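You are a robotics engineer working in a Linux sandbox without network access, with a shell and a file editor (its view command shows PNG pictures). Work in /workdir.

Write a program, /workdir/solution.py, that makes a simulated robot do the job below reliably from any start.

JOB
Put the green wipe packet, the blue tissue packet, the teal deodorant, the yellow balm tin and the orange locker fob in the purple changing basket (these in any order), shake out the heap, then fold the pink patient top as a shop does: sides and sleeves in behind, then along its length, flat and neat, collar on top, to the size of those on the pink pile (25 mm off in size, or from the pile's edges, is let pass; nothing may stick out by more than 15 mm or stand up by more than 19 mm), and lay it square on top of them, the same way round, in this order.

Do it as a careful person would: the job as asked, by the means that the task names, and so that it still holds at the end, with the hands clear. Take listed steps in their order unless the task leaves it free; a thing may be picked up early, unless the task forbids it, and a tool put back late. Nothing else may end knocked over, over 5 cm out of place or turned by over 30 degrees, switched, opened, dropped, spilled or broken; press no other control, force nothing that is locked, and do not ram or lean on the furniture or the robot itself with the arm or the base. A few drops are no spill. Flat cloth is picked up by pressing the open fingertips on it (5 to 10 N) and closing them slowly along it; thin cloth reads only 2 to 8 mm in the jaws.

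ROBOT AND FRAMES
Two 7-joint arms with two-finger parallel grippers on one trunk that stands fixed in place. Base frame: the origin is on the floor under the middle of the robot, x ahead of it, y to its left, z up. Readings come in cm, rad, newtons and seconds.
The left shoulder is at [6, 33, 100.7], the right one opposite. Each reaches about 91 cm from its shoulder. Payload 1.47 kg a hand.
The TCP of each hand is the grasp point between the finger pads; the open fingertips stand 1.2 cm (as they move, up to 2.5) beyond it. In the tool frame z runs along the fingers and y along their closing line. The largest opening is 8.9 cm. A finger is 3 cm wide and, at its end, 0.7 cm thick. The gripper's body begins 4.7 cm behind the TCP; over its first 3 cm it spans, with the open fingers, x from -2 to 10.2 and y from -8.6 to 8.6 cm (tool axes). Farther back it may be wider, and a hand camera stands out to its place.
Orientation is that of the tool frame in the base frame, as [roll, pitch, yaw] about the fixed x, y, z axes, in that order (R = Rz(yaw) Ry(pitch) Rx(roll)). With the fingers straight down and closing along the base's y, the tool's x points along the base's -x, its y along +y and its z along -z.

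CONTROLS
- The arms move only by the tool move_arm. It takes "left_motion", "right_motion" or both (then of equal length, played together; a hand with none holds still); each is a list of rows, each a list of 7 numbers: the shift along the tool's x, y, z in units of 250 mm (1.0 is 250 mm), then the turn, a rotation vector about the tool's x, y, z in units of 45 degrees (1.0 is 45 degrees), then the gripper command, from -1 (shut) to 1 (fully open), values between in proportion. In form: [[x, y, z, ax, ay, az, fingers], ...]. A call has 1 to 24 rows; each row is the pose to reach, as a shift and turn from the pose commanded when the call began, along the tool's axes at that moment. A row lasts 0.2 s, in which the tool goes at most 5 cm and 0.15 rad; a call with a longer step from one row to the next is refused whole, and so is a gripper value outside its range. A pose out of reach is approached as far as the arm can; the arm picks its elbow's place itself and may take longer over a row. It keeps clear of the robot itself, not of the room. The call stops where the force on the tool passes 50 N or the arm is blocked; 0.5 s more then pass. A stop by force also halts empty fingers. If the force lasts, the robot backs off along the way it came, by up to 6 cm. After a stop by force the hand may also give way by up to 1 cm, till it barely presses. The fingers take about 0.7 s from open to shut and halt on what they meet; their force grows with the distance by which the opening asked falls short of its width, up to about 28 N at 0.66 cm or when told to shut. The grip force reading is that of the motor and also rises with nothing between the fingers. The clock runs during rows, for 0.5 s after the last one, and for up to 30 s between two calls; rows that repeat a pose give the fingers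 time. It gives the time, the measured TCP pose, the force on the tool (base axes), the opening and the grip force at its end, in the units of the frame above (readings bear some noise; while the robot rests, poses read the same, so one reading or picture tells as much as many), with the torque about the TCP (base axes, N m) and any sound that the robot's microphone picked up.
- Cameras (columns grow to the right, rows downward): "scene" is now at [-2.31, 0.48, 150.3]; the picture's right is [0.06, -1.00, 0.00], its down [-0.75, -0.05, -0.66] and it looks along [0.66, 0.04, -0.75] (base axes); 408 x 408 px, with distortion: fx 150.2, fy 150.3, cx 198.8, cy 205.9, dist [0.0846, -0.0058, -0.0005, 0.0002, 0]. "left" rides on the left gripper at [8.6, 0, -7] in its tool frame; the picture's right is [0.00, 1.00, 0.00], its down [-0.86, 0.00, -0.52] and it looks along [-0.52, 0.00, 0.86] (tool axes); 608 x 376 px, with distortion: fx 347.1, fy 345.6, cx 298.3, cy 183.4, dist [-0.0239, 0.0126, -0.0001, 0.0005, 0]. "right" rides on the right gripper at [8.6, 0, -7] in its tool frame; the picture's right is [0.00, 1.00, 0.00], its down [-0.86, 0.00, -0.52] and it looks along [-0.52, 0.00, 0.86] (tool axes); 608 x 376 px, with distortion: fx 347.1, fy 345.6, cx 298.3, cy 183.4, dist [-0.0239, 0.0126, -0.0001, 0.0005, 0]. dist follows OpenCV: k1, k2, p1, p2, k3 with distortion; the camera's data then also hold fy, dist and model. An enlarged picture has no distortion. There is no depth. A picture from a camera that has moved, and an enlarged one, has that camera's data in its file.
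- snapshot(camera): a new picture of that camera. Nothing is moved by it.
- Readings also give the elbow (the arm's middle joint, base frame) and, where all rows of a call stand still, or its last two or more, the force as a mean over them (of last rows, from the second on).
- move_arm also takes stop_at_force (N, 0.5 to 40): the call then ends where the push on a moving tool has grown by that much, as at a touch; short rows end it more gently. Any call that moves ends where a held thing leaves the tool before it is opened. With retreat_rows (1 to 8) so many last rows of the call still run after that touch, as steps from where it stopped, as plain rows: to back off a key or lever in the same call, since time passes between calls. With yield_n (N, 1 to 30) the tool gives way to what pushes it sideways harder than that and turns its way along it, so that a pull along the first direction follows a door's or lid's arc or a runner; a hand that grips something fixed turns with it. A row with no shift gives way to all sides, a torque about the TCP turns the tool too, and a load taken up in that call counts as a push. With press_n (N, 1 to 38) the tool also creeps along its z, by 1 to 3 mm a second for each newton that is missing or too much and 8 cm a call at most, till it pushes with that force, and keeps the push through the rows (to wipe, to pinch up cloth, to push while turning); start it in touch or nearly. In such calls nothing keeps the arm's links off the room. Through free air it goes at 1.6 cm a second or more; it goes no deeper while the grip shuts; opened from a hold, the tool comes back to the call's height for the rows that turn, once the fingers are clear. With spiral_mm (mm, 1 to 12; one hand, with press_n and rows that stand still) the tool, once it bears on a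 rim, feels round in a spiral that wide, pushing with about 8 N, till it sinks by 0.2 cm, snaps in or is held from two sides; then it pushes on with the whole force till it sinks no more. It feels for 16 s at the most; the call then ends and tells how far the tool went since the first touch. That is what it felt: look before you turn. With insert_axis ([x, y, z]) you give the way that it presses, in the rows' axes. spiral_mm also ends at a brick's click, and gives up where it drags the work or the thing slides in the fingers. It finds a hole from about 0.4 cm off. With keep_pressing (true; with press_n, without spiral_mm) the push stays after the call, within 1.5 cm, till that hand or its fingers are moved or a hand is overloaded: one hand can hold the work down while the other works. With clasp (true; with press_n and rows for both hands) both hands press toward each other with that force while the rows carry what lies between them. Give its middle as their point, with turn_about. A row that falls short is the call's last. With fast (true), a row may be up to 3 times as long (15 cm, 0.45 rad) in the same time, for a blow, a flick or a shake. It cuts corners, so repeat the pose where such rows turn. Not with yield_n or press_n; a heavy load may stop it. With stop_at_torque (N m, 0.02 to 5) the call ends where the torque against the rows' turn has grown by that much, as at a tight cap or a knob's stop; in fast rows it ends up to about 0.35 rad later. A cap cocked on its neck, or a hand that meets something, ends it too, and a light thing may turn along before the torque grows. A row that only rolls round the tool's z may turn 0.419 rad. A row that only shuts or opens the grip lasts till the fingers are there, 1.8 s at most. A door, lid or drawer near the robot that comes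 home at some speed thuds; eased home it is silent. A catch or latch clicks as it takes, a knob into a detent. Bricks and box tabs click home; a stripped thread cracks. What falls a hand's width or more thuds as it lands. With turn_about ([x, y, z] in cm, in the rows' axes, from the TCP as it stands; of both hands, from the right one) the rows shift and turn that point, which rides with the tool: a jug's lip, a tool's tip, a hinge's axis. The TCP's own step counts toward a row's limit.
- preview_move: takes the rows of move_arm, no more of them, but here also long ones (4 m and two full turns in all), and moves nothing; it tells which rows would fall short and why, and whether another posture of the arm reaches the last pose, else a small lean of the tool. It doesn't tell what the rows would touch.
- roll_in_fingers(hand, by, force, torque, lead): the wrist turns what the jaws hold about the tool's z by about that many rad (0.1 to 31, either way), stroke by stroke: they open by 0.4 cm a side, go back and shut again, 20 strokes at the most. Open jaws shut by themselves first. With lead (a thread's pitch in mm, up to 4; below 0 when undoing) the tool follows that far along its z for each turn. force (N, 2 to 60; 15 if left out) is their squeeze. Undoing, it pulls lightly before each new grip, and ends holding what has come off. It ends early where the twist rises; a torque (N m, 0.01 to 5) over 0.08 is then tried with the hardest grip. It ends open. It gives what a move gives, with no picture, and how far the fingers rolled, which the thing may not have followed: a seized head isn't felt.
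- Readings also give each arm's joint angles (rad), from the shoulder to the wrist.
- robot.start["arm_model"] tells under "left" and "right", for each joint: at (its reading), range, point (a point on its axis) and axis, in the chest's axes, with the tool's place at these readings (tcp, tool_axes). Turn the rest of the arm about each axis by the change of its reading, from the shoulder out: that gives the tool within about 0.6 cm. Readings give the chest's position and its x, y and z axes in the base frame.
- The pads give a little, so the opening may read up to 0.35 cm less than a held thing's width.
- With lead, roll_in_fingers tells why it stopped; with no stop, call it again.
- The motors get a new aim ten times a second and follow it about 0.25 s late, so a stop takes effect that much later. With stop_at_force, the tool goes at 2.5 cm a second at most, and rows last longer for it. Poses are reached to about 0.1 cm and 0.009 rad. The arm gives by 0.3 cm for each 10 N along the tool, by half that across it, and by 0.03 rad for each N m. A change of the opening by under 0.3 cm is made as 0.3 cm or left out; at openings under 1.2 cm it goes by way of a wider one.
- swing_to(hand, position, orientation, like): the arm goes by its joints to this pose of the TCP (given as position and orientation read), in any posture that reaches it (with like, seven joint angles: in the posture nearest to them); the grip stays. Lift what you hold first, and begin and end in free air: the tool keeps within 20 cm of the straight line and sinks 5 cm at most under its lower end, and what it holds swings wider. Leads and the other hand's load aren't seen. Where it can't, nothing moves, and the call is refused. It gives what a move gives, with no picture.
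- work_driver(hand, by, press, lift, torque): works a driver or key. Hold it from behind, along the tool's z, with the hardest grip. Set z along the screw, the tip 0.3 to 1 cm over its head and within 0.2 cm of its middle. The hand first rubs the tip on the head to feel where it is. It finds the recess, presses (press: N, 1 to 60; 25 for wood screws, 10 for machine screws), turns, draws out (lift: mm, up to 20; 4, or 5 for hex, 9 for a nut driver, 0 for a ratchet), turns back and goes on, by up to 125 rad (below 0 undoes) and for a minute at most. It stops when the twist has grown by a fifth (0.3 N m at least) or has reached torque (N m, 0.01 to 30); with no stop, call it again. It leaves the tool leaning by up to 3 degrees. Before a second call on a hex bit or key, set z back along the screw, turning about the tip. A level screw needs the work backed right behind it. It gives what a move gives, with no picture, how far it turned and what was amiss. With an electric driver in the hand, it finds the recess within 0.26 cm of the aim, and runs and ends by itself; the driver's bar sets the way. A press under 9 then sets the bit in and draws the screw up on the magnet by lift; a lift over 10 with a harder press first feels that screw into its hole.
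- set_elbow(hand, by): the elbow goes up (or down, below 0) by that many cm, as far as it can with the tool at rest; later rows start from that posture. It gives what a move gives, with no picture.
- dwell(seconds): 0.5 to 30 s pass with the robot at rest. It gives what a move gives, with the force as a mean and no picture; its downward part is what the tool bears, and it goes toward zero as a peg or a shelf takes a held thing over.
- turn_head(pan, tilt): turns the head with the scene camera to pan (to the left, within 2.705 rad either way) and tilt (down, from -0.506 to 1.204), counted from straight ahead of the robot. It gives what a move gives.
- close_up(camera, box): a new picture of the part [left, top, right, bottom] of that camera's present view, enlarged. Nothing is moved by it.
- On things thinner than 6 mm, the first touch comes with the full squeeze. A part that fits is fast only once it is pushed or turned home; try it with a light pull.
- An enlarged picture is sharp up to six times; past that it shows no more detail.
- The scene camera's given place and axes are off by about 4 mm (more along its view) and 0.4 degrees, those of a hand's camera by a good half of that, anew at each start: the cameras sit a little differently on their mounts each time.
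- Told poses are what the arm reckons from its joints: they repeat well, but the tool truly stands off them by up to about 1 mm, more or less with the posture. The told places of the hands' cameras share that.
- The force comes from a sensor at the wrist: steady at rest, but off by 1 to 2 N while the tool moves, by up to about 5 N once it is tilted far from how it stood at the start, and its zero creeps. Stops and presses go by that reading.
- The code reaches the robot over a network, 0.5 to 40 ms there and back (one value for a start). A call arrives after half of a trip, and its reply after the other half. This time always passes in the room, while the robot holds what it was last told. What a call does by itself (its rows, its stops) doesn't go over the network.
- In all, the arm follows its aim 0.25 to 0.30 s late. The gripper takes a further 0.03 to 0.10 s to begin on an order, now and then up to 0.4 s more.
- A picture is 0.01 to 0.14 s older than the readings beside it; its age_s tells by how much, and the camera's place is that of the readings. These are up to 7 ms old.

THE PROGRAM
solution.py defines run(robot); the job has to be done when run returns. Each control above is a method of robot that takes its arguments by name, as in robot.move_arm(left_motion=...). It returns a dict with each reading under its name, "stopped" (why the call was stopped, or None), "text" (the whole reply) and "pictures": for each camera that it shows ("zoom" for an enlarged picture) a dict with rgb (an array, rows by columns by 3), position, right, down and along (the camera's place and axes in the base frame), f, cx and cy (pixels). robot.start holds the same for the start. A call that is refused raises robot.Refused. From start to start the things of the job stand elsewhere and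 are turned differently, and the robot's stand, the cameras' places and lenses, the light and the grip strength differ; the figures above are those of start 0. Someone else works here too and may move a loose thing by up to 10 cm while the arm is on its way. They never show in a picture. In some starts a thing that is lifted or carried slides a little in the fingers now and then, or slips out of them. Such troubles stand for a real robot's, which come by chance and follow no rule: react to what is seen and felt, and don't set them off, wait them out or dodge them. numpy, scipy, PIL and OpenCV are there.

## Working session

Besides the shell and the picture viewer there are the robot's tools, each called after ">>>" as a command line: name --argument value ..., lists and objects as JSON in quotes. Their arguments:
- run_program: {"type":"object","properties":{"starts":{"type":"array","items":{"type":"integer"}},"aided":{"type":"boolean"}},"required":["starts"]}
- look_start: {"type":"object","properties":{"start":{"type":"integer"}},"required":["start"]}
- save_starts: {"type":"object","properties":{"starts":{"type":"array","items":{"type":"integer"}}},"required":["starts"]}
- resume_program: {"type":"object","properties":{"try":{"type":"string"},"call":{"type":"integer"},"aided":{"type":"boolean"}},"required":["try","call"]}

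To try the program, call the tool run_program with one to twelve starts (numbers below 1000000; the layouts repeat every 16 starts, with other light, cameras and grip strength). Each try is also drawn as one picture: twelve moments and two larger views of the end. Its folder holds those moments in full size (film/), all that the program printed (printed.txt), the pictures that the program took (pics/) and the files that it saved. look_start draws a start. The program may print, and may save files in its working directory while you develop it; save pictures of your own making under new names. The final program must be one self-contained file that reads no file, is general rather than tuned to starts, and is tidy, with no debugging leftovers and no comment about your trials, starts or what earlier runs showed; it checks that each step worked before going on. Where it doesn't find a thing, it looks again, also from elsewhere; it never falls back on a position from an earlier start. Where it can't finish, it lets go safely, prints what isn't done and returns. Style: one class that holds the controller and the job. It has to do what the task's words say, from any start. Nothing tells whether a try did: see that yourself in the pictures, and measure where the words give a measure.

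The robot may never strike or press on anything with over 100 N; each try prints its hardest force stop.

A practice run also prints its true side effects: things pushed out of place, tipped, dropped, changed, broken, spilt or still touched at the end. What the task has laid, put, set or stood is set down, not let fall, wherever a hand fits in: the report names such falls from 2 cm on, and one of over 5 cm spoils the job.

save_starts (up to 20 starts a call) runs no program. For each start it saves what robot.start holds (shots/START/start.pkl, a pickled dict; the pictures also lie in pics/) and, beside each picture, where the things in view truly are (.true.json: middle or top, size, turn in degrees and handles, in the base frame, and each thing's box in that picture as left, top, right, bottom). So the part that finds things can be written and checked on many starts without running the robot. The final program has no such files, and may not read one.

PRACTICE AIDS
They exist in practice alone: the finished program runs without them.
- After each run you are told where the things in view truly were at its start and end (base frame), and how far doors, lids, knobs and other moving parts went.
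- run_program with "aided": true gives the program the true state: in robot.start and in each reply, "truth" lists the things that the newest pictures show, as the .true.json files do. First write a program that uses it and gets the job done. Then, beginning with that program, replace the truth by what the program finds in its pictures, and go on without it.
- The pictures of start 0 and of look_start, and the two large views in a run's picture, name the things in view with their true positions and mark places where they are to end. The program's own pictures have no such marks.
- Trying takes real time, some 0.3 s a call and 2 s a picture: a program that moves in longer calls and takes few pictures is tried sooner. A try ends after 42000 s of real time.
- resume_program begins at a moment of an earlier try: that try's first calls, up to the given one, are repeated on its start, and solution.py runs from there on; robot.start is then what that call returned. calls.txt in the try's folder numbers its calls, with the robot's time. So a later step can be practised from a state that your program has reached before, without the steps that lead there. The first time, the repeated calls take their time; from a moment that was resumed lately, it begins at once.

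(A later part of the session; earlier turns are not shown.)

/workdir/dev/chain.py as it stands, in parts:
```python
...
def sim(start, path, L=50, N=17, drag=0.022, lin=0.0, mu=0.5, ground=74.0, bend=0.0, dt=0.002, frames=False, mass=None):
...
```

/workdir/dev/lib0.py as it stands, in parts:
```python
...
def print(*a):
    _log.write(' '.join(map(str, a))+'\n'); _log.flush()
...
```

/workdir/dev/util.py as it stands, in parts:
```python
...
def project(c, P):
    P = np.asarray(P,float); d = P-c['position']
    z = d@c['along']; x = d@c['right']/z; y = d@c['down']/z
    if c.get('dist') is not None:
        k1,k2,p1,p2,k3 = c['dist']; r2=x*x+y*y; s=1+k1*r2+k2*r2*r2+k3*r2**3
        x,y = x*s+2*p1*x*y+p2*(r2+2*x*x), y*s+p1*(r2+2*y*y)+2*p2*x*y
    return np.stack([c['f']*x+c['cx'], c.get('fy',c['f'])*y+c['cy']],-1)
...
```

View /workdir/pics/m.png

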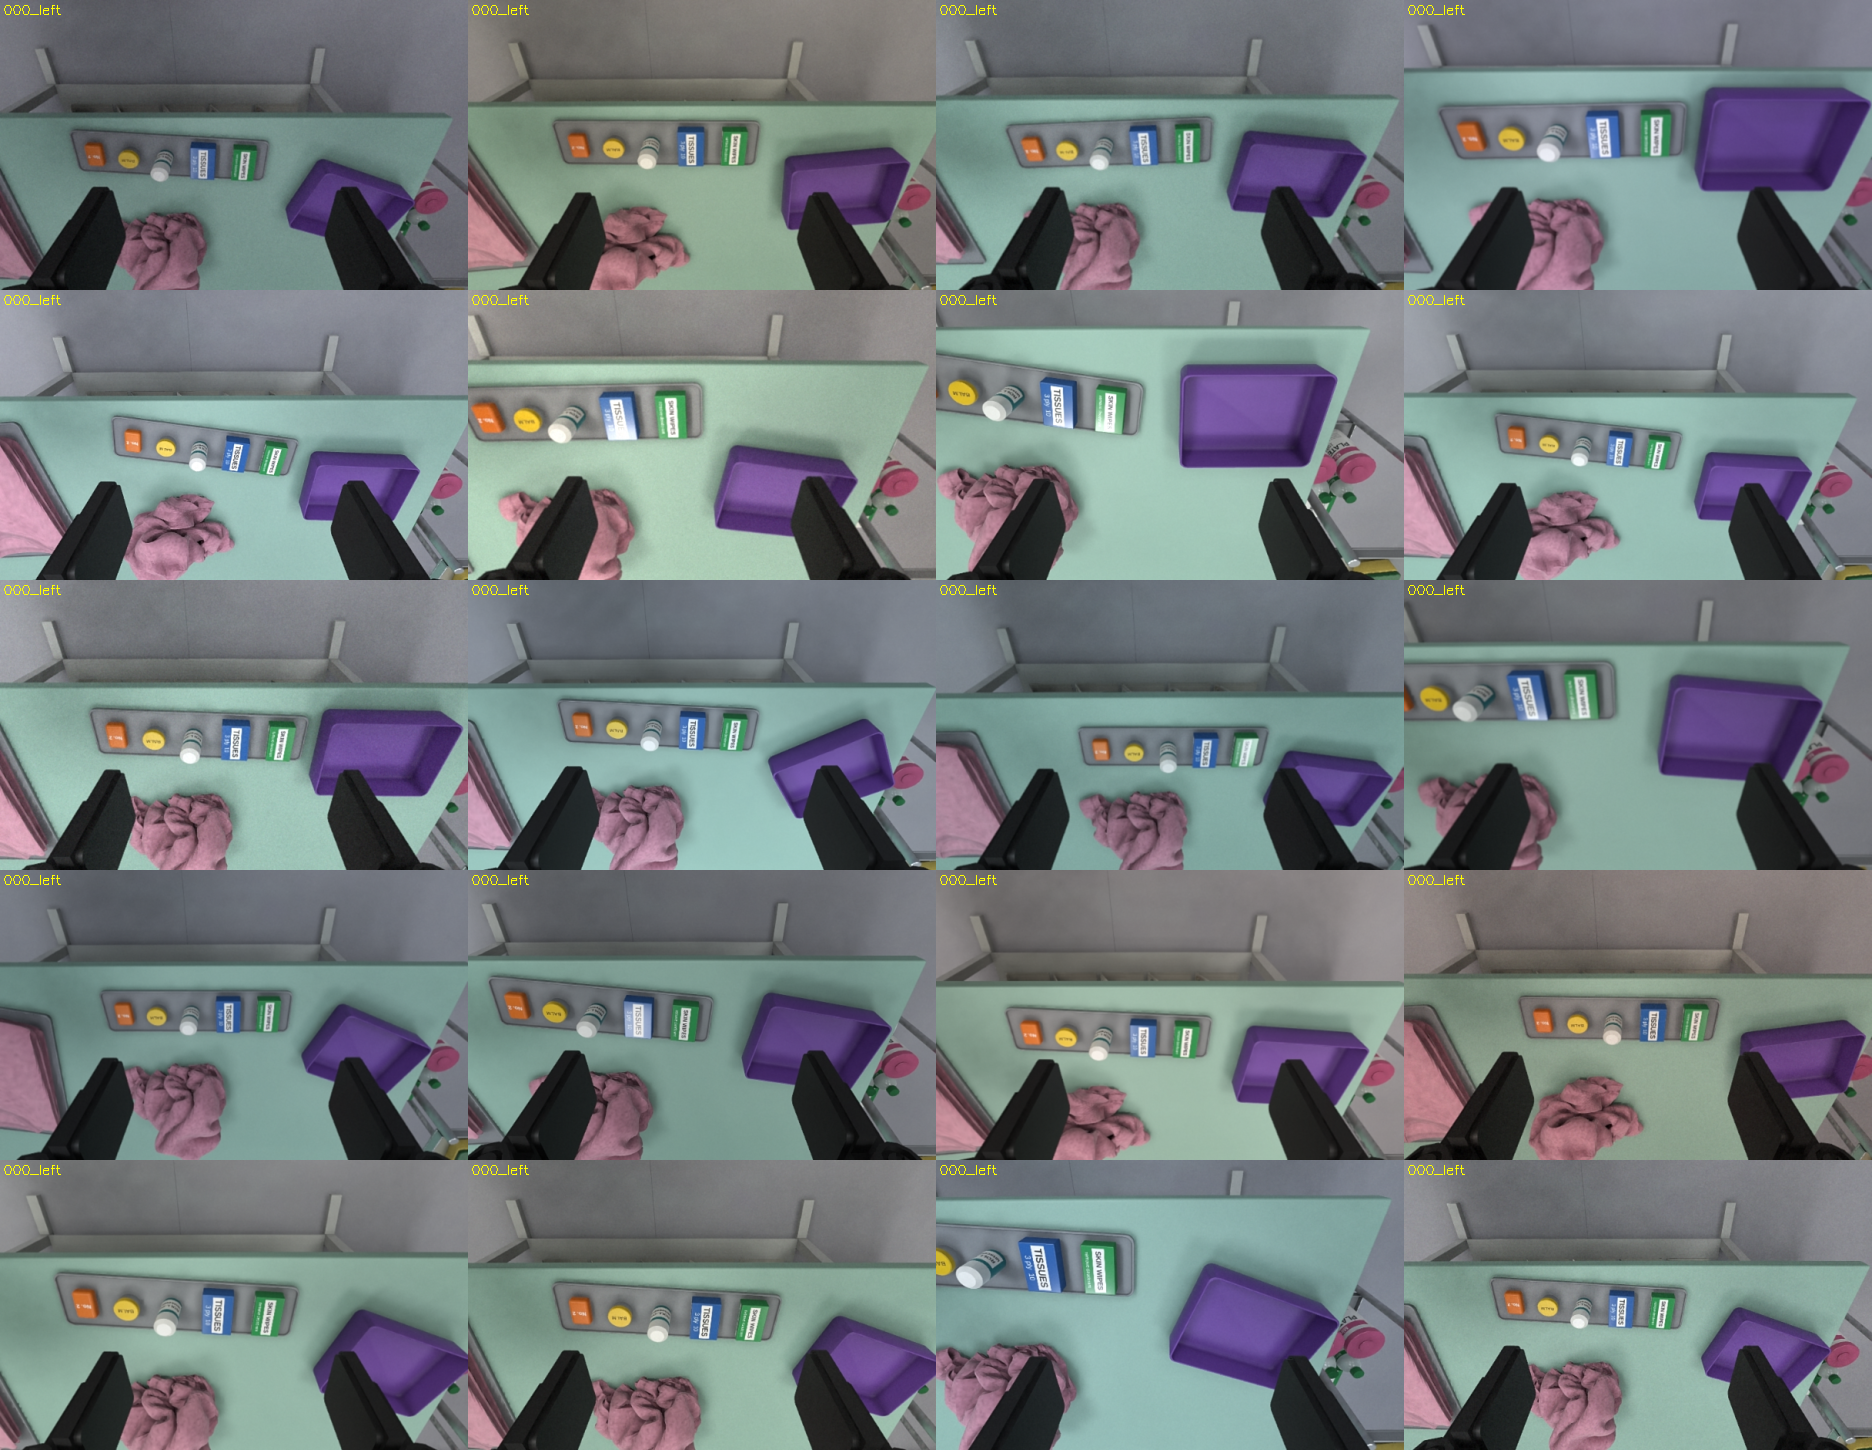

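```bash
cd /workdir && cat > dev/col.py <<'E'
import json,glob,numpy as np,sys,os,pickle
sys.path.insert(0,'dev')
from util import *
np.set_printoptions(precision=2,suppress=True,linewidth=200)
out={}
for s in sorted(map(int,os.listdir('shots'))):
    T={}
    for f in glob.glob(f'shots/{s}/pics/*.true.json'):
        for t in json.load(open(f))['things']: T.setdefault(t['name'],t)
    S=pickle.load(open(f'shots/{s}/start.pkl','rb'))
    for cam in ('left','right','scene'):
        c=S['pictures'][cam]; c={k:(np.array(v) if isinstance(v,list) else v) for k,v in c.items()}
        im=cv2.GaussianBlur(c['rgb'].astype(np.float32),(0,0),1 if cam!='scene' else 0.4)+4
        ab=np.log(im[...,[0,2]]/im[...,1:2]); 
        def at(P):
            uv=np.round(project(c,P)).astype(int).reshape(-1,2); ok=(uv[:,0]>=0)&(uv[:,0]<im.shape[1])&(uv[:,1]>=0)&(uv[:,1]<im.shape[0]); uv=uv[ok]
            uv=uv[im[uv[:,1],uv[:,0]].max(1)>55]
            return np.r_[np.median(ab[uv[:,1],uv[:,0]],0),np.median(im[uv[:,1],uv[:,0],1])] if len(uv) else np.full(3,np.nan)
        tr=T['toiletries tray']['centre']
        tab=at([[x,y,74] for x in range(50,70) for y in range(-8,45)])
        r={'table':tab}
        g=np.array([[x,y,0] for x in (-1,0,1) for y in (-1,0,1)])
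        r['cloth']=at(np.array(T['pink patient top']['centre'])+g*3)
        r['basket']=at(np.array(T['cubicle basket']['top'])+g*3)
        for n,o in (('green wipe packet',2),('blue tissue packet',2),('yellow balm tin',1),('orange locker fob',1)):
            if n in T and cam!='scene':
                t=T[n]; r[n]=at(np.r_[t['centre'][:2],t['foot_top_z'][1]]+(np.array([[x,y,0] for x in(-2,0,2) for y in (-1.6,1.6)]) if o==2 else g*0.9))
        for k,v in r.items(): out.setdefault((k,cam),[]).append(v if k=='table' else np.r_[v[:2]-tab[:2],v[2]/tab[2]])
for k,v in sorted(out.items()):
    v=np.array(v); print(k,np.nanmin(v,0),np.nanmedian(v,0),np.nanmax(v,0))
E
python3 dev/col.py 2>/dev/null; grep -h "linen\|pile\|folded" shots/2/pics/*.true.json | python3 -c "
import sys,json
for l in sys.stdin:
    for t in json.loads(l)['things']:
        if 'packet' not in t['name']: print(t)"
```

```text
('basket', 'left') [0.47 0.64 0.43] [0.5  0.68 0.49] [0.54 0.73 0.57]
('basket', 'right') [nan nan nan] [nan nan nan] [nan nan nan]
('basket', 'scene') [0.23 0.27 0.37] [0.51 0.71 0.48] [0.55 0.74 0.63]
('blue tissue packet', 'left') [-0.44  0.24  0.62] [-0.21  0.49  0.7 ] [0.1  0.58 1.17]
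('blue tissue packet', 'right') [-0.39  0.31  0.56] [-0.17  0.45  0.7 ] [-0.01  0.57  0.89]
('cloth', 'left') [0.5  0.18 0.48] [0.53 0.19 0.68] [0.56 0.21 0.74]
('cloth', 'right') [0.47 0.15 0.27] [0.55 0.19 0.57] [0.58 0.21 0.64]
('cloth', 'scene') [0.5  0.18 0.56] [0.54 0.19 0.65] [0.57 0.2  0.82]
('green wipe packet', 'left') [-0.67 -0.44  0.87] [-0.51 -0.34  0.93] [-0.12 -0.14  1.15]
('green wipe packet', 'right') [-0.68 -0.43  0.74] [-0.46 -0.32  0.91] [-0.24 -0.17  1.1 ]
('orange locker fob', 'left') [ 0.61 -0.66  0.62] [ 0.71 -0.47  0.74] [ 0.78 -0.26  0.87]
('orange locker fob', 'right') [ 0.62 -0.69  0.64] [ 0.7  -0.42  0.75] [ 0.79 -0.29  0.84]
('table', 'left') [ -0.25  -0.14 133.53] [ -0.2   -0.06 159.91] [ -0.12  -0.01 201.17]
('table', 'right') [ -0.27  -0.12 125.48] [ -0.2   -0.06 160.75] [ -0.15   0.   194.99]
('table', 'scene') [ -0.28  -0.12 138.95] [ -0.17  -0.07 156.74] [ -0.12   0.01 183.86]
('yellow balm tin', 'left') [ 0.26 -1.3   1.02] [ 0.34 -0.72  1.17] [ 0.37 -0.61  1.3 ]
('yellow balm tin', 'right') [ 0.31 -1.12  0.97] [ 0.34 -0.78  1.16] [ 0.36 -0.61  1.25]
{'name': 'cubicle basket', 'top': [62.0, 57.6, 74.4], 'size': [19.4, 14.4], 'yaw': -96.0}
{'name': 'teal deodorant', 'centre': [56.3, 24.2, 77.5], 'size': [3.0, 3.0, 6.2], 'yaw': -88.0, 'tilt': 0, 'foot_top_z': [74.4, 80.6], 'box': [199, 178, 232, 221]}
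{'name': 'yellow balm tin', 'centre': [56.6, 17.8, 75.5], 'size': [3.6, 3.6, 2.2], 'yaw': -88.0, 'tilt': 0, 'foot_top_z': [74.4, 76.6], 'box': [156, 178, 187, 207]}
{'name': 'orange locker fob', 'centre': [56.8, 11.4, 75.2], 'size': [3.0, 4.6, 1.6], 'yaw': -88.0, 'tilt': 0, 'foot_top_z': [74.4, 76.0], 'box': [110, 177, 142, 209]}
{'name': 'pink patient top', 'centre': [80.2, 19.3, 78.4], 'corners': [[86.5, 26.8, 80.1], [71.1, 26.3, 74.3], [73.6, 4.7, 74.7], [91.1, 12.1, 75.0]], 'top_z': 88.4, 'own_corners': [[70.8, 18.4, 74.4], [81.2, 21.1, 74.2], [72.1, 6.7, 75.2], [73.3, 25.2, 74.1]], 'lies_open': 0.12, 'neck': [91.1, 16.1, 74.5], 'box': [113, 263, 265, 378]}
{'name': 'toiletries tray', 'centre': [56.3, 25.2, 74.4], 'size': [36.0, 9.2, 0.8], 'yaw': -88.0, 'tilt': 0, 'foot_top_z': [74.0, 74.8], 'box': [90, 151, 361, 219]}
{'name': 'folded pink top', 'centre': [70.3, -24.7, 77.3], 'size': [28.6, 37.2, 2.0], 'yaw': -88.0, 'tilt': 0, 'foot_top_z': [76.4, 78.3], 'box': [-15, 250, 36, 342]}
{'name': 'folded pink top', 'centre': [70.9, -25.2, 75.4], 'size': [28.6, 37.2, 2.0], 'yaw': -90.0, 'tilt': 0, 'foot_top_z': [74.4, 76.4], 'box': [-15, 228, 39, 330]}
{'name': 'linen tray', 'centre': [71.1, -25.1, 74.4], 'size': [31.0, 40.0, 0.8], 'yaw': -89.0, 'tilt': 0, 'foot_top_z': [74.0, 74.8], 'box': [-15, 200, 66, 344]}
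{'name': 'purple changing basket', 'centre': [62.0, 57.6, 76.5], 'size': [20.0, 15.0, 5.0], 'yaw': -96.0, 'tilt': 0, 'foot_top_z': [74.0, 79.0], 'box': [377, 169, 560, 283]}
{'name': 'cubicle basket', 'top': [62.0, 57.6, 74.4], 'size': [19.4, 14.4], 'yaw': -96.0}
{'name': 'teal deodorant', 'centre': [56.3, 24.2, 77.5], 'size': [3.0, 3.0, 6.2], 'yaw': -88.0, 'tilt': 0, 'foot_top_z': [74.4, 80.6], 'box': [564, 160, 612, 212]}
{'name': 'yellow balm tin', 'centre': [56.6, 17.8, 75.5], 'size': [3.6, 3.6, 2.2], 'yaw': -88.0, 'tilt': 0, 'foot_top_z': [74.4, 76.6], 'box': [505, 160, 547, 197]}
{'name': 'orange locker fob', 'centre': [56.8, 11.4, 75.2], 'size': [3.0, 4.6, 1.6], 'yaw': -88.0, 'tilt': 0, 'foot_top_z': [74.4, 76.0], 'box': [448, 159, 484, 198]}
{'name': 'pink patient top', 'centre': [80.2, 19.3, 78.4], 'corners': [[86.5, 26.8, 80.1], [71.1, 26.3, 74.3], [73.6, 4.7, 74.7], [91.1, 12.1, 75.0]], 'top_z': 88.4, 'own_corners': [[70.8, 18.4, 74.4], [81.2, 21.1, 74.2], [72.1, 6.7, 75.2], [73.3, 25.2, 74.1]], 'lies_open': 0.12, 'neck': [91.1, 16.1, 74.5], 'box': [383, 263, 586, 378]}
{'name': 'toiletries tray', 'centre': [56.3, 25.2, 74.4], 'size': [36.0, 9.2, 0.8], 'yaw': -88.0, 'tilt': 0, 'foot_top_z': [74.0, 74.8], 'box': [421, 132, 612, 211]}
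{'name': 'folded pink top', 'centre': [70.3, -24.7, 77.3], 'size': [28.6, 37.2, 2.0], 'yaw': -88.0, 'tilt': 0, 'foot_top_z': [76.4, 78.3], 'box': [-15, 149, 277, 356]}
{'name': 'folded pink top', 'centre': [70.9, -25.2, 75.4], 'size': [28.6, 37.2, 2.0], 'yaw': -90.0, 'tilt': 0, 'foot_top_z': [74.4, 76.4], 'box': [1, 146, 262, 236]}
{'name': 'linen tray', 'centre': [71.1, -25.1, 74.4], 'size': [31.0, 40.0, 0.8], 'yaw': -89.0, 'tilt': 0, 'foot_top_z': [74.0, 74.8], 'box': [-15, 125, 286, 358]}
{'name': 'purple changing basket', 'centre': [62.0, 57.6, 76.5], 'size': [20.0, 15.0, 5.0], 'yaw': -96.0, 'tilt': 0, 'foot_top_z': [74.0, 79.0]}
{'name': 'cubicle basket', 'top': [62.0, 57.6, 74.4], 'size': [19.4, 14.4], 'yaw': -96.0}
{'name': 'teal deodorant', 'centre': [56.3, 24.2, 77.5], 'size': [3.0, 3.0, 6.2], 'yaw': -88.0, 'tilt': 0, 'foot_top_z': [74.4, 80.6], 'box': [174, 216, 180, 226]}
{'name': 'yellow balm tin', 'centre': [56.6, 17.8, 75.5], 'size': [3.6, 3.6, 2.2], 'yaw': -88.0, 'tilt': 0, 'foot_top_z': [74.4, 76.6], 'box': [185, 221, 191, 227]}
{'name': 'orange locker fob', 'centre': [56.8, 11.4, 75.2], 'size': [3.0, 4.6, 1.6], 'yaw': -88.0, 'tilt': 0, 'foot_top_z': [74.4, 76.0], 'box': [195, 221, 200, 229]}
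{'name': 'pink patient top', 'centre': [80.2, 19.3, 78.4], 'corners': [[86.5, 26.8, 80.1], [71.1, 26.3, 74.3], [73.6, 4.7, 74.7], [91.1, 12.1, 75.0]], 'top_z': 88.4, 'own_corners': [[70.8, 18.4, 74.4], [81.2, 21.1, 74.2], [72.1, 6.7, 75.2], [73.3, 25.2, 74.1]], 'lies_open': 0.12, 'neck': [91.1, 16.1, 74.5], 'box': [178, 179, 211, 210]}
{'name': 'toiletries tray', 'centre': [56.3, 25.2, 74.4], 'size': [36.0, 9.2, 0.8], 'yaw': -88.0, 'tilt': 0, 'foot_top_z': [74.0, 74.8], 'box': [146, 215, 205, 233]}
{'name': 'folded pink top', 'centre': [70.3, -24.7, 77.3], 'size': [28.6, 37.2, 2.0], 'yaw': -88.0, 'tilt': 0, 'foot_top_z': [76.4, 78.3], 'box': [235, 197, 288, 240]}
{'name': 'folded pink top', 'centre': [70.9, -25.2, 75.4], 'size': [28.6, 37.2, 2.0], 'yaw': -90.0, 'tilt': 0, 'foot_top_z': [74.4, 76.4], 'box': [235, 221, 286, 242]}
{'name': 'linen tray', 'centre': [71.1, -25.1, 74.4], 'size': [31.0, 40.0, 0.8], 'yaw': -89.0, 'tilt': 0, 'foot_top_z': [74.0, 74.8], 'box': [232, 196, 291, 247]}
{'name': 'purple changing basket', 'centre': [62.0, 57.6, 76.5], 'size': [20.0, 15.0, 5.0], 'yaw': -96.0, 'tilt': 0, 'foot_top_z': [74.0, 79.0], 'box': [124, 198, 150, 222]}
```

```bash
cd /workdir && python3 -c "
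import cv2,glob,numpy as np
a=cv2.imread(glob.glob('shots/6/pics/*left.png')[0])[70:210,0:280]; b=cv2.imread(glob.glob('shots/3/pics/*left.png')[0])[100:240,60:340]
im=np.vstack([a,b]); big=cv2.resize(im,None,fx=3.5,fy=3.5,interpolation=cv2.INTER_CUBIC)
f=cv2.GaussianBlur(im.astype(np.float32),(0,0),0.8)+4
A=np.log(f[...,2]/f[...,1]); B=np.log(f[...,0]/f[...,1])
v=np.clip(np.dstack([B*200+128,np.log(f[...,1]/160)*200+128,A*200+128]),0,255).astype(np.uint8)
cv2.imwrite('pics/z.png',np.hstack([big,cv2.resize(v,None,fx=3.5,fy=3.5,interpolation=cv2.INTER_NEAREST)]))
for y in range(70,125,3): print(y,[(round(float(A[y,x]),2),round(float(B[y,x]),2),int(f[y,x,1])) for x in (80,90,100,108)])
"
```

```text
70 [(-0.03, -0.02, 164), (-0.17, 0.01, 127), (-0.04, -0.01, 143), (-0.13, 0.01, 128)]
73 [(-0.04, -0.03, 158), (-0.06, -0.0, 141), (-0.12, 0.0, 137), (-0.61, 0.05, 78)]
76 [(-0.02, -0.02, 187), (-0.07, -0.01, 140), (-0.45, 0.02, 94), (-0.5, 0.06, 85)]
79 [(-0.02, -0.02, 207), (-0.07, -0.01, 143), (-0.7, 0.04, 82), (-0.15, 0.03, 107)]
82 [(-0.02, -0.02, 208), (-0.06, 0.0, 142), (-0.47, 0.03, 92), (-0.05, 0.02, 116)]
85 [(-0.01, -0.02, 227), (-0.04, 0.0, 158), (-0.21, 0.03, 111), (-0.04, 0.02, 127)]
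88 [(-0.01, -0.02, 247), (-0.03, -0.01, 193), (-0.06, 0.02, 137), (-0.04, 0.01, 137)]
91 [(-0.02, -0.02, 247), (-0.03, -0.02, 203), (-0.04, 0.01, 137), (-0.04, 0.02, 139)]
94 [(-0.02, -0.02, 246), (-0.03, -0.02, 184), (-0.03, 0.02, 133), (-0.04, 0.01, 137)]
97 [(-0.02, -0.02, 233), (-0.08, -0.02, 132), (-0.06, 0.01, 104), (-0.04, 0.03, 108)]
100 [(-0.11, -0.06, 197), (-0.18, -0.07, 172), (-0.15, -0.05, 162), (-0.11, -0.03, 150)]
103 [(-0.2, -0.08, 183), (-0.2, -0.08, 178), (-0.19, -0.08, 176), (-0.19, -0.08, 176)]
106 [(-0.2, -0.08, 183), (-0.2, -0.08, 183), (-0.19, -0.08, 182), (-0.19, -0.07, 182)]
109 [(-0.2, -0.08, 181), (-0.19, -0.08, 183), (-0.19, -0.08, 184), (-0.19, -0.08, 187)]
112 [(-0.2, -0.08, 182), (-0.19, -0.08, 184), (-0.19, -0.08, 186), (-0.19, -0.08, 190)]
115 [(-0.19, -0.08, 182), (-0.19, -0.08, 184), (-0.19, -0.08, 186), (-0.19, -0.08, 190)]
118 [(-0.19, -0.08, 182), (-0.19, -0.08, 183), (-0.19, -0.08, 186), (-0.19, -0.08, 190)]
121 [(-0.2, -0.08, 181), (-0.19, -0.08, 182), (-0.19, -0.07, 186), (-0.18, -0.07, 188)]
124 [(-0.19, -0.08, 179), (-0.18, -0.08, 181), (-0.19, -0.07, 184), (-0.19, -0.08, 188)]
```

View /workdir/pics/z.png

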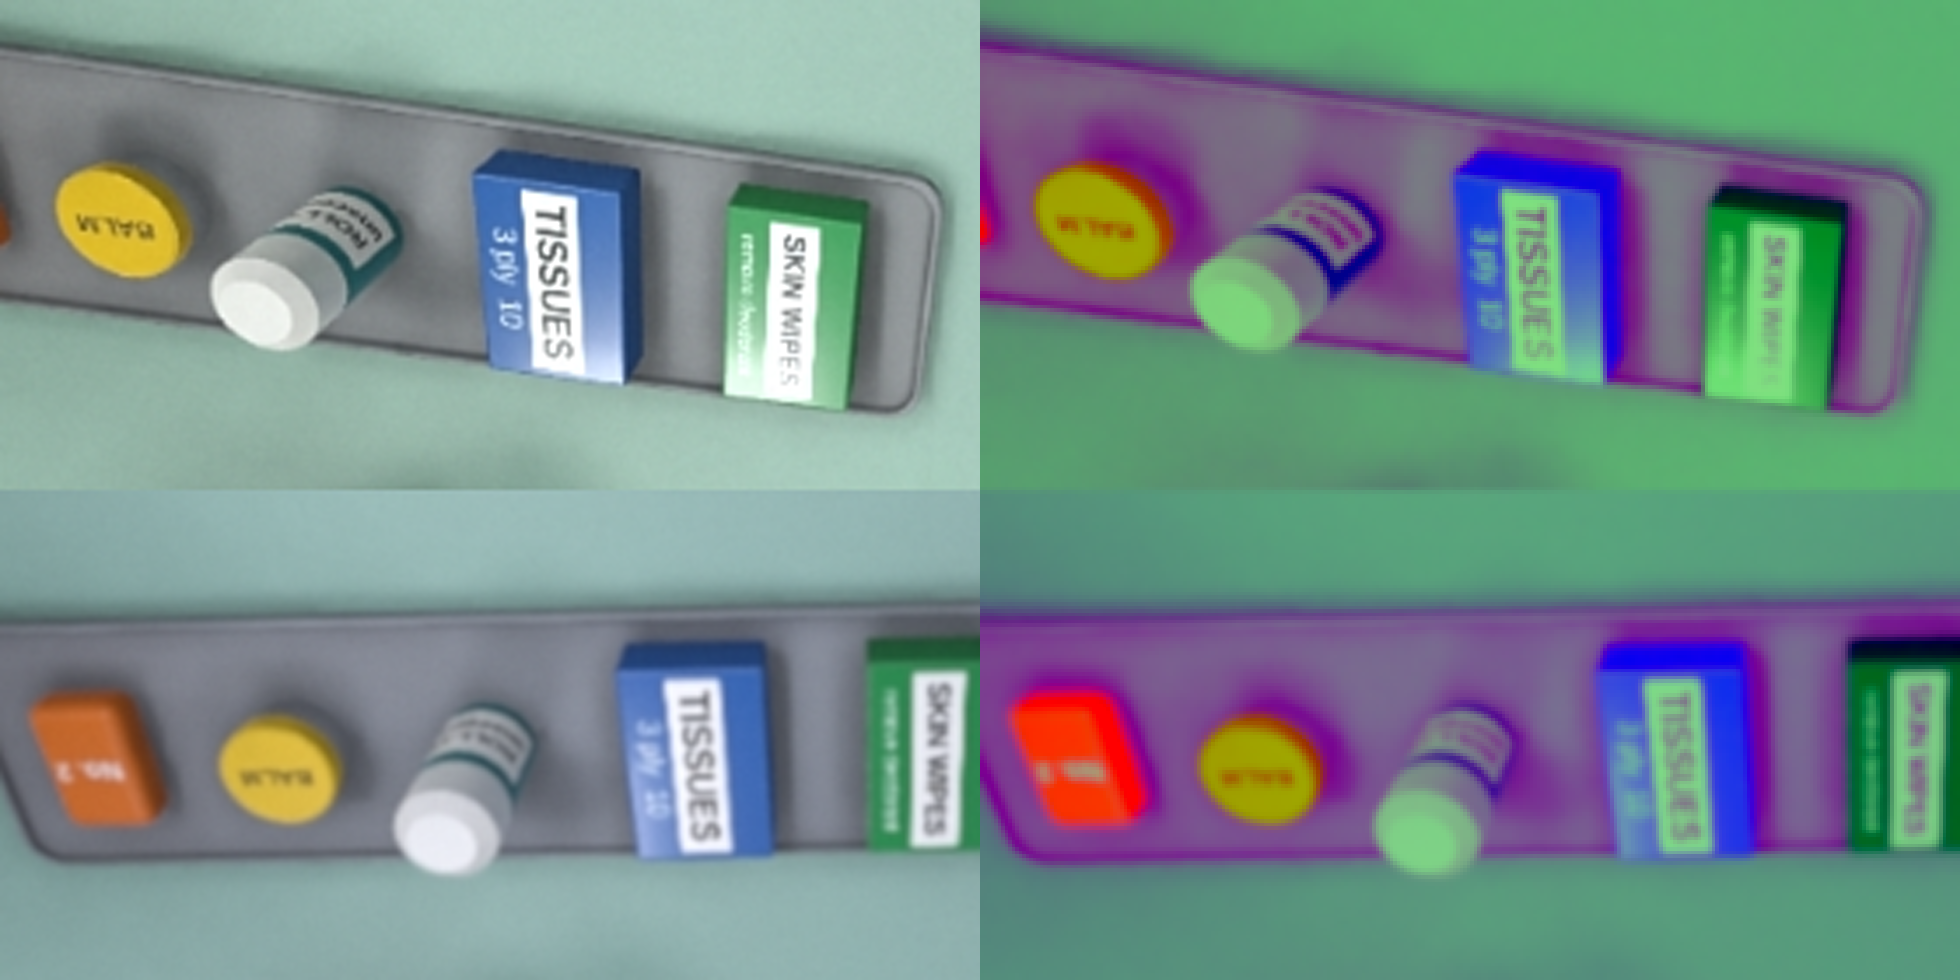

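```bash
cd /workdir && cat dev/optfling.py
```

```text
import sys; sys.path.insert(0,'dev')
from chain import *
np.set_printoptions(precision=0,suppress=True,linewidth=200)
L=float(sys.argv[1]); xe=float(sys.argv[2]); n=int(sys.argv[3]); xmin=float(sys.argv[4])
start=np.array([xmin+8,74+L+10]); end=np.array([xe,82.])
def xmax(z): return np.interp(z,[80,100,120,140,150,160],[88,88,87,80,74,66])
def fix(P):
    P=P.copy(); prev=np.tile(start,(len(P),1))
    for i in range(n):
        P[:,i,1]=np.clip(P[:,i,1],82,155); P[:,i,0]=np.clip(P[:,i,0],xmin,xmax(P[:,i,1]))
        d=P[:,i]-prev; m=np.linalg.norm(d,axis=1,keepdims=True); P[:,i]=prev+d*np.minimum(1,14.5/(m+1e-9)); prev=P[:,i]
    return P
mu=np.array([[xmin,start[1]]]*2+[[xmin+14,start[1]],[xmin+28,start[1]],[84,start[1]-5],[84,start[1]-10]]+[list(np.array([84,start[1]-10])+(end-[84,start[1]-10])*k/(n-6)) for k in range(1,n-5)],float)
sd=np.ones_like(mu)*7; rng=np.random.default_rng(0)
for it in range(22):
    B=150; P=fix(mu+sd*rng.standard_normal((B,n,2))); P[0]=fix(mu[None])[0]
    sc=0
    X=sim(np.tile(start,(2*B,1)),np.concatenate([P,P]),L=L,N=14,drag=[0.015]*B+[0.03]*B,bend=8,dt=0.003)
    tip=X[:,-1,0].reshape(2,B); sc=tip.mean(0)-1.5*np.linalg.norm(P[:,-1]-end,axis=1)-0.02*np.abs(np.diff(P,2,axis=1)).sum((1,2))
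    o=np.argsort(-sc)[:18]; mu=P[o].mean(0); sd=0.6*sd+0.4*(P[o].std(0)+0.3)
    if it%5==0 or it==21: print(it,sc[o[0]].round(1),tip[:,o[0]])
print(start,fix(mu[None])[0].round().astype(int).tolist())
```

```bash
cd /workdir && cat > dev/optfling2.py <<'E'
import sys; sys.path.insert(0,'dev')
from chain import *
np.set_printoptions(precision=0,suppress=True,linewidth=200)
n=int(sys.argv[1]); xmin=float(sys.argv[2]); step=float(sys.argv[3])
start=np.array([62,142.]); end=np.array([62,86.])
def xmax(z): return np.interp(z,[80,100,120,140,150,160],[87,88,86,79,73,65])
def fix(P):
    P=P.copy(); prev=np.tile(start,(len(P),1))
    for i in range(n):
        P[:,i,1]=np.clip(P[:,i,1],84,150); P[:,i,0]=np.clip(P[:,i,0],xmin,xmax(P[:,i,1]))
        d=P[:,i]-prev; m=np.linalg.norm(d,axis=1,keepdims=True); P[:,i]=prev+d*np.minimum(1,step/(m+1e-9)); prev=P[:,i]
    return P
key=np.array([[62,142],[50,142],[46,142],[50,142],[63,141],[76,138],[82,130],[85,120],[86,108],[80,98],[71,91],[62,86]],float)
mu=np.stack([np.interp(np.linspace(0,len(key)-1,n+1)[1:],np.arange(len(key)),key[:,k]) for k in (0,1)],1)
sd=np.ones_like(mu)*6; rng=np.random.default_rng(0)
for it in range(20):
    B=120; P=fix(mu+sd*rng.standard_normal((B,n,2))); P[0]=fix(mu[None])[0]
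    tips=[]
    for L in (62,45):
        X=sim(np.tile(start,(2*B,1)),np.concatenate([P,P]),L=L,N=14,drag=[0.015]*B+[0.028]*B,bend=8,dt=0.003)
        tips.append(X[:,-1,0].reshape(2,B))
    tip=np.concatenate(tips); sc=np.minimum(tip,np.array([122,122,108,108])[:,None]).mean(0)-1.0*np.linalg.norm(P[:,-1]-end,axis=1)-0.04*np.abs(np.diff(P,2,axis=1)).sum((1,2))
    o=np.argsort(-sc)[:15]; mu=P[o].mean(0); sd=0.6*sd+0.4*(P[o].std(0)+0.3)
    if it%6==0 or it==19: print(it,sc[o[0]].round(1),tip[:,o[0]],tip[:,0])
print(start,fix(mu[None])[0].round().astype(int).tolist())
E
(time python3 dev/optfling2.py 13 42 14 > /tmp/a.txt) 2>&1 | grep real & python3 dev/optfling2.py 13 50 14 > /tmp/b.txt; wait; cat /tmp/a.txt /tmp/b.txt
```

```text
real	0m56.839s
0 84.8 [85. 76. 93. 93.] [85. 76. 93. 93.]
6 91.3 [111.  90.  94.  94.] [111.  95.  90.  91.]
12 91.6 [113. 103.  90.  87.] [112.  97.  87.  89.]
18 91.4 [114.  97.  90.  91.] [114.  97.  90.  91.]
19 91.4 [113.  98.  89.  90.] [113.  98.  89.  90.]
[ 62. 142.] [[73, 145], [62, 143], [52, 139], [44, 138], [48, 143], [60, 139], [72, 133], [76, 143], [80, 136], [83, 123], [81, 109], [73, 98], [64, 88]]
0 84.7 [84. 76. 94. 93.] [84. 76. 94. 93.]
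6 90.7 [108.  96.  88.  90.] [108.  96.  88.  90.]
12 93.6 [114. 105.  93.  94.] [113. 104.  86.  87.]
18 94.2 [115. 105.  92.  94.] [113. 103.  90.  92.]
19 92.2 [112. 103.  90.  92.] [113. 103.  85.  87.]
[ 62. 142.] [[74, 143], [62, 142], [53, 141], [52, 141], [53, 143], [65, 138], [76, 132], [75, 143], [80, 134], [83, 121], [81, 108], [72, 98], [63, 87]]
```

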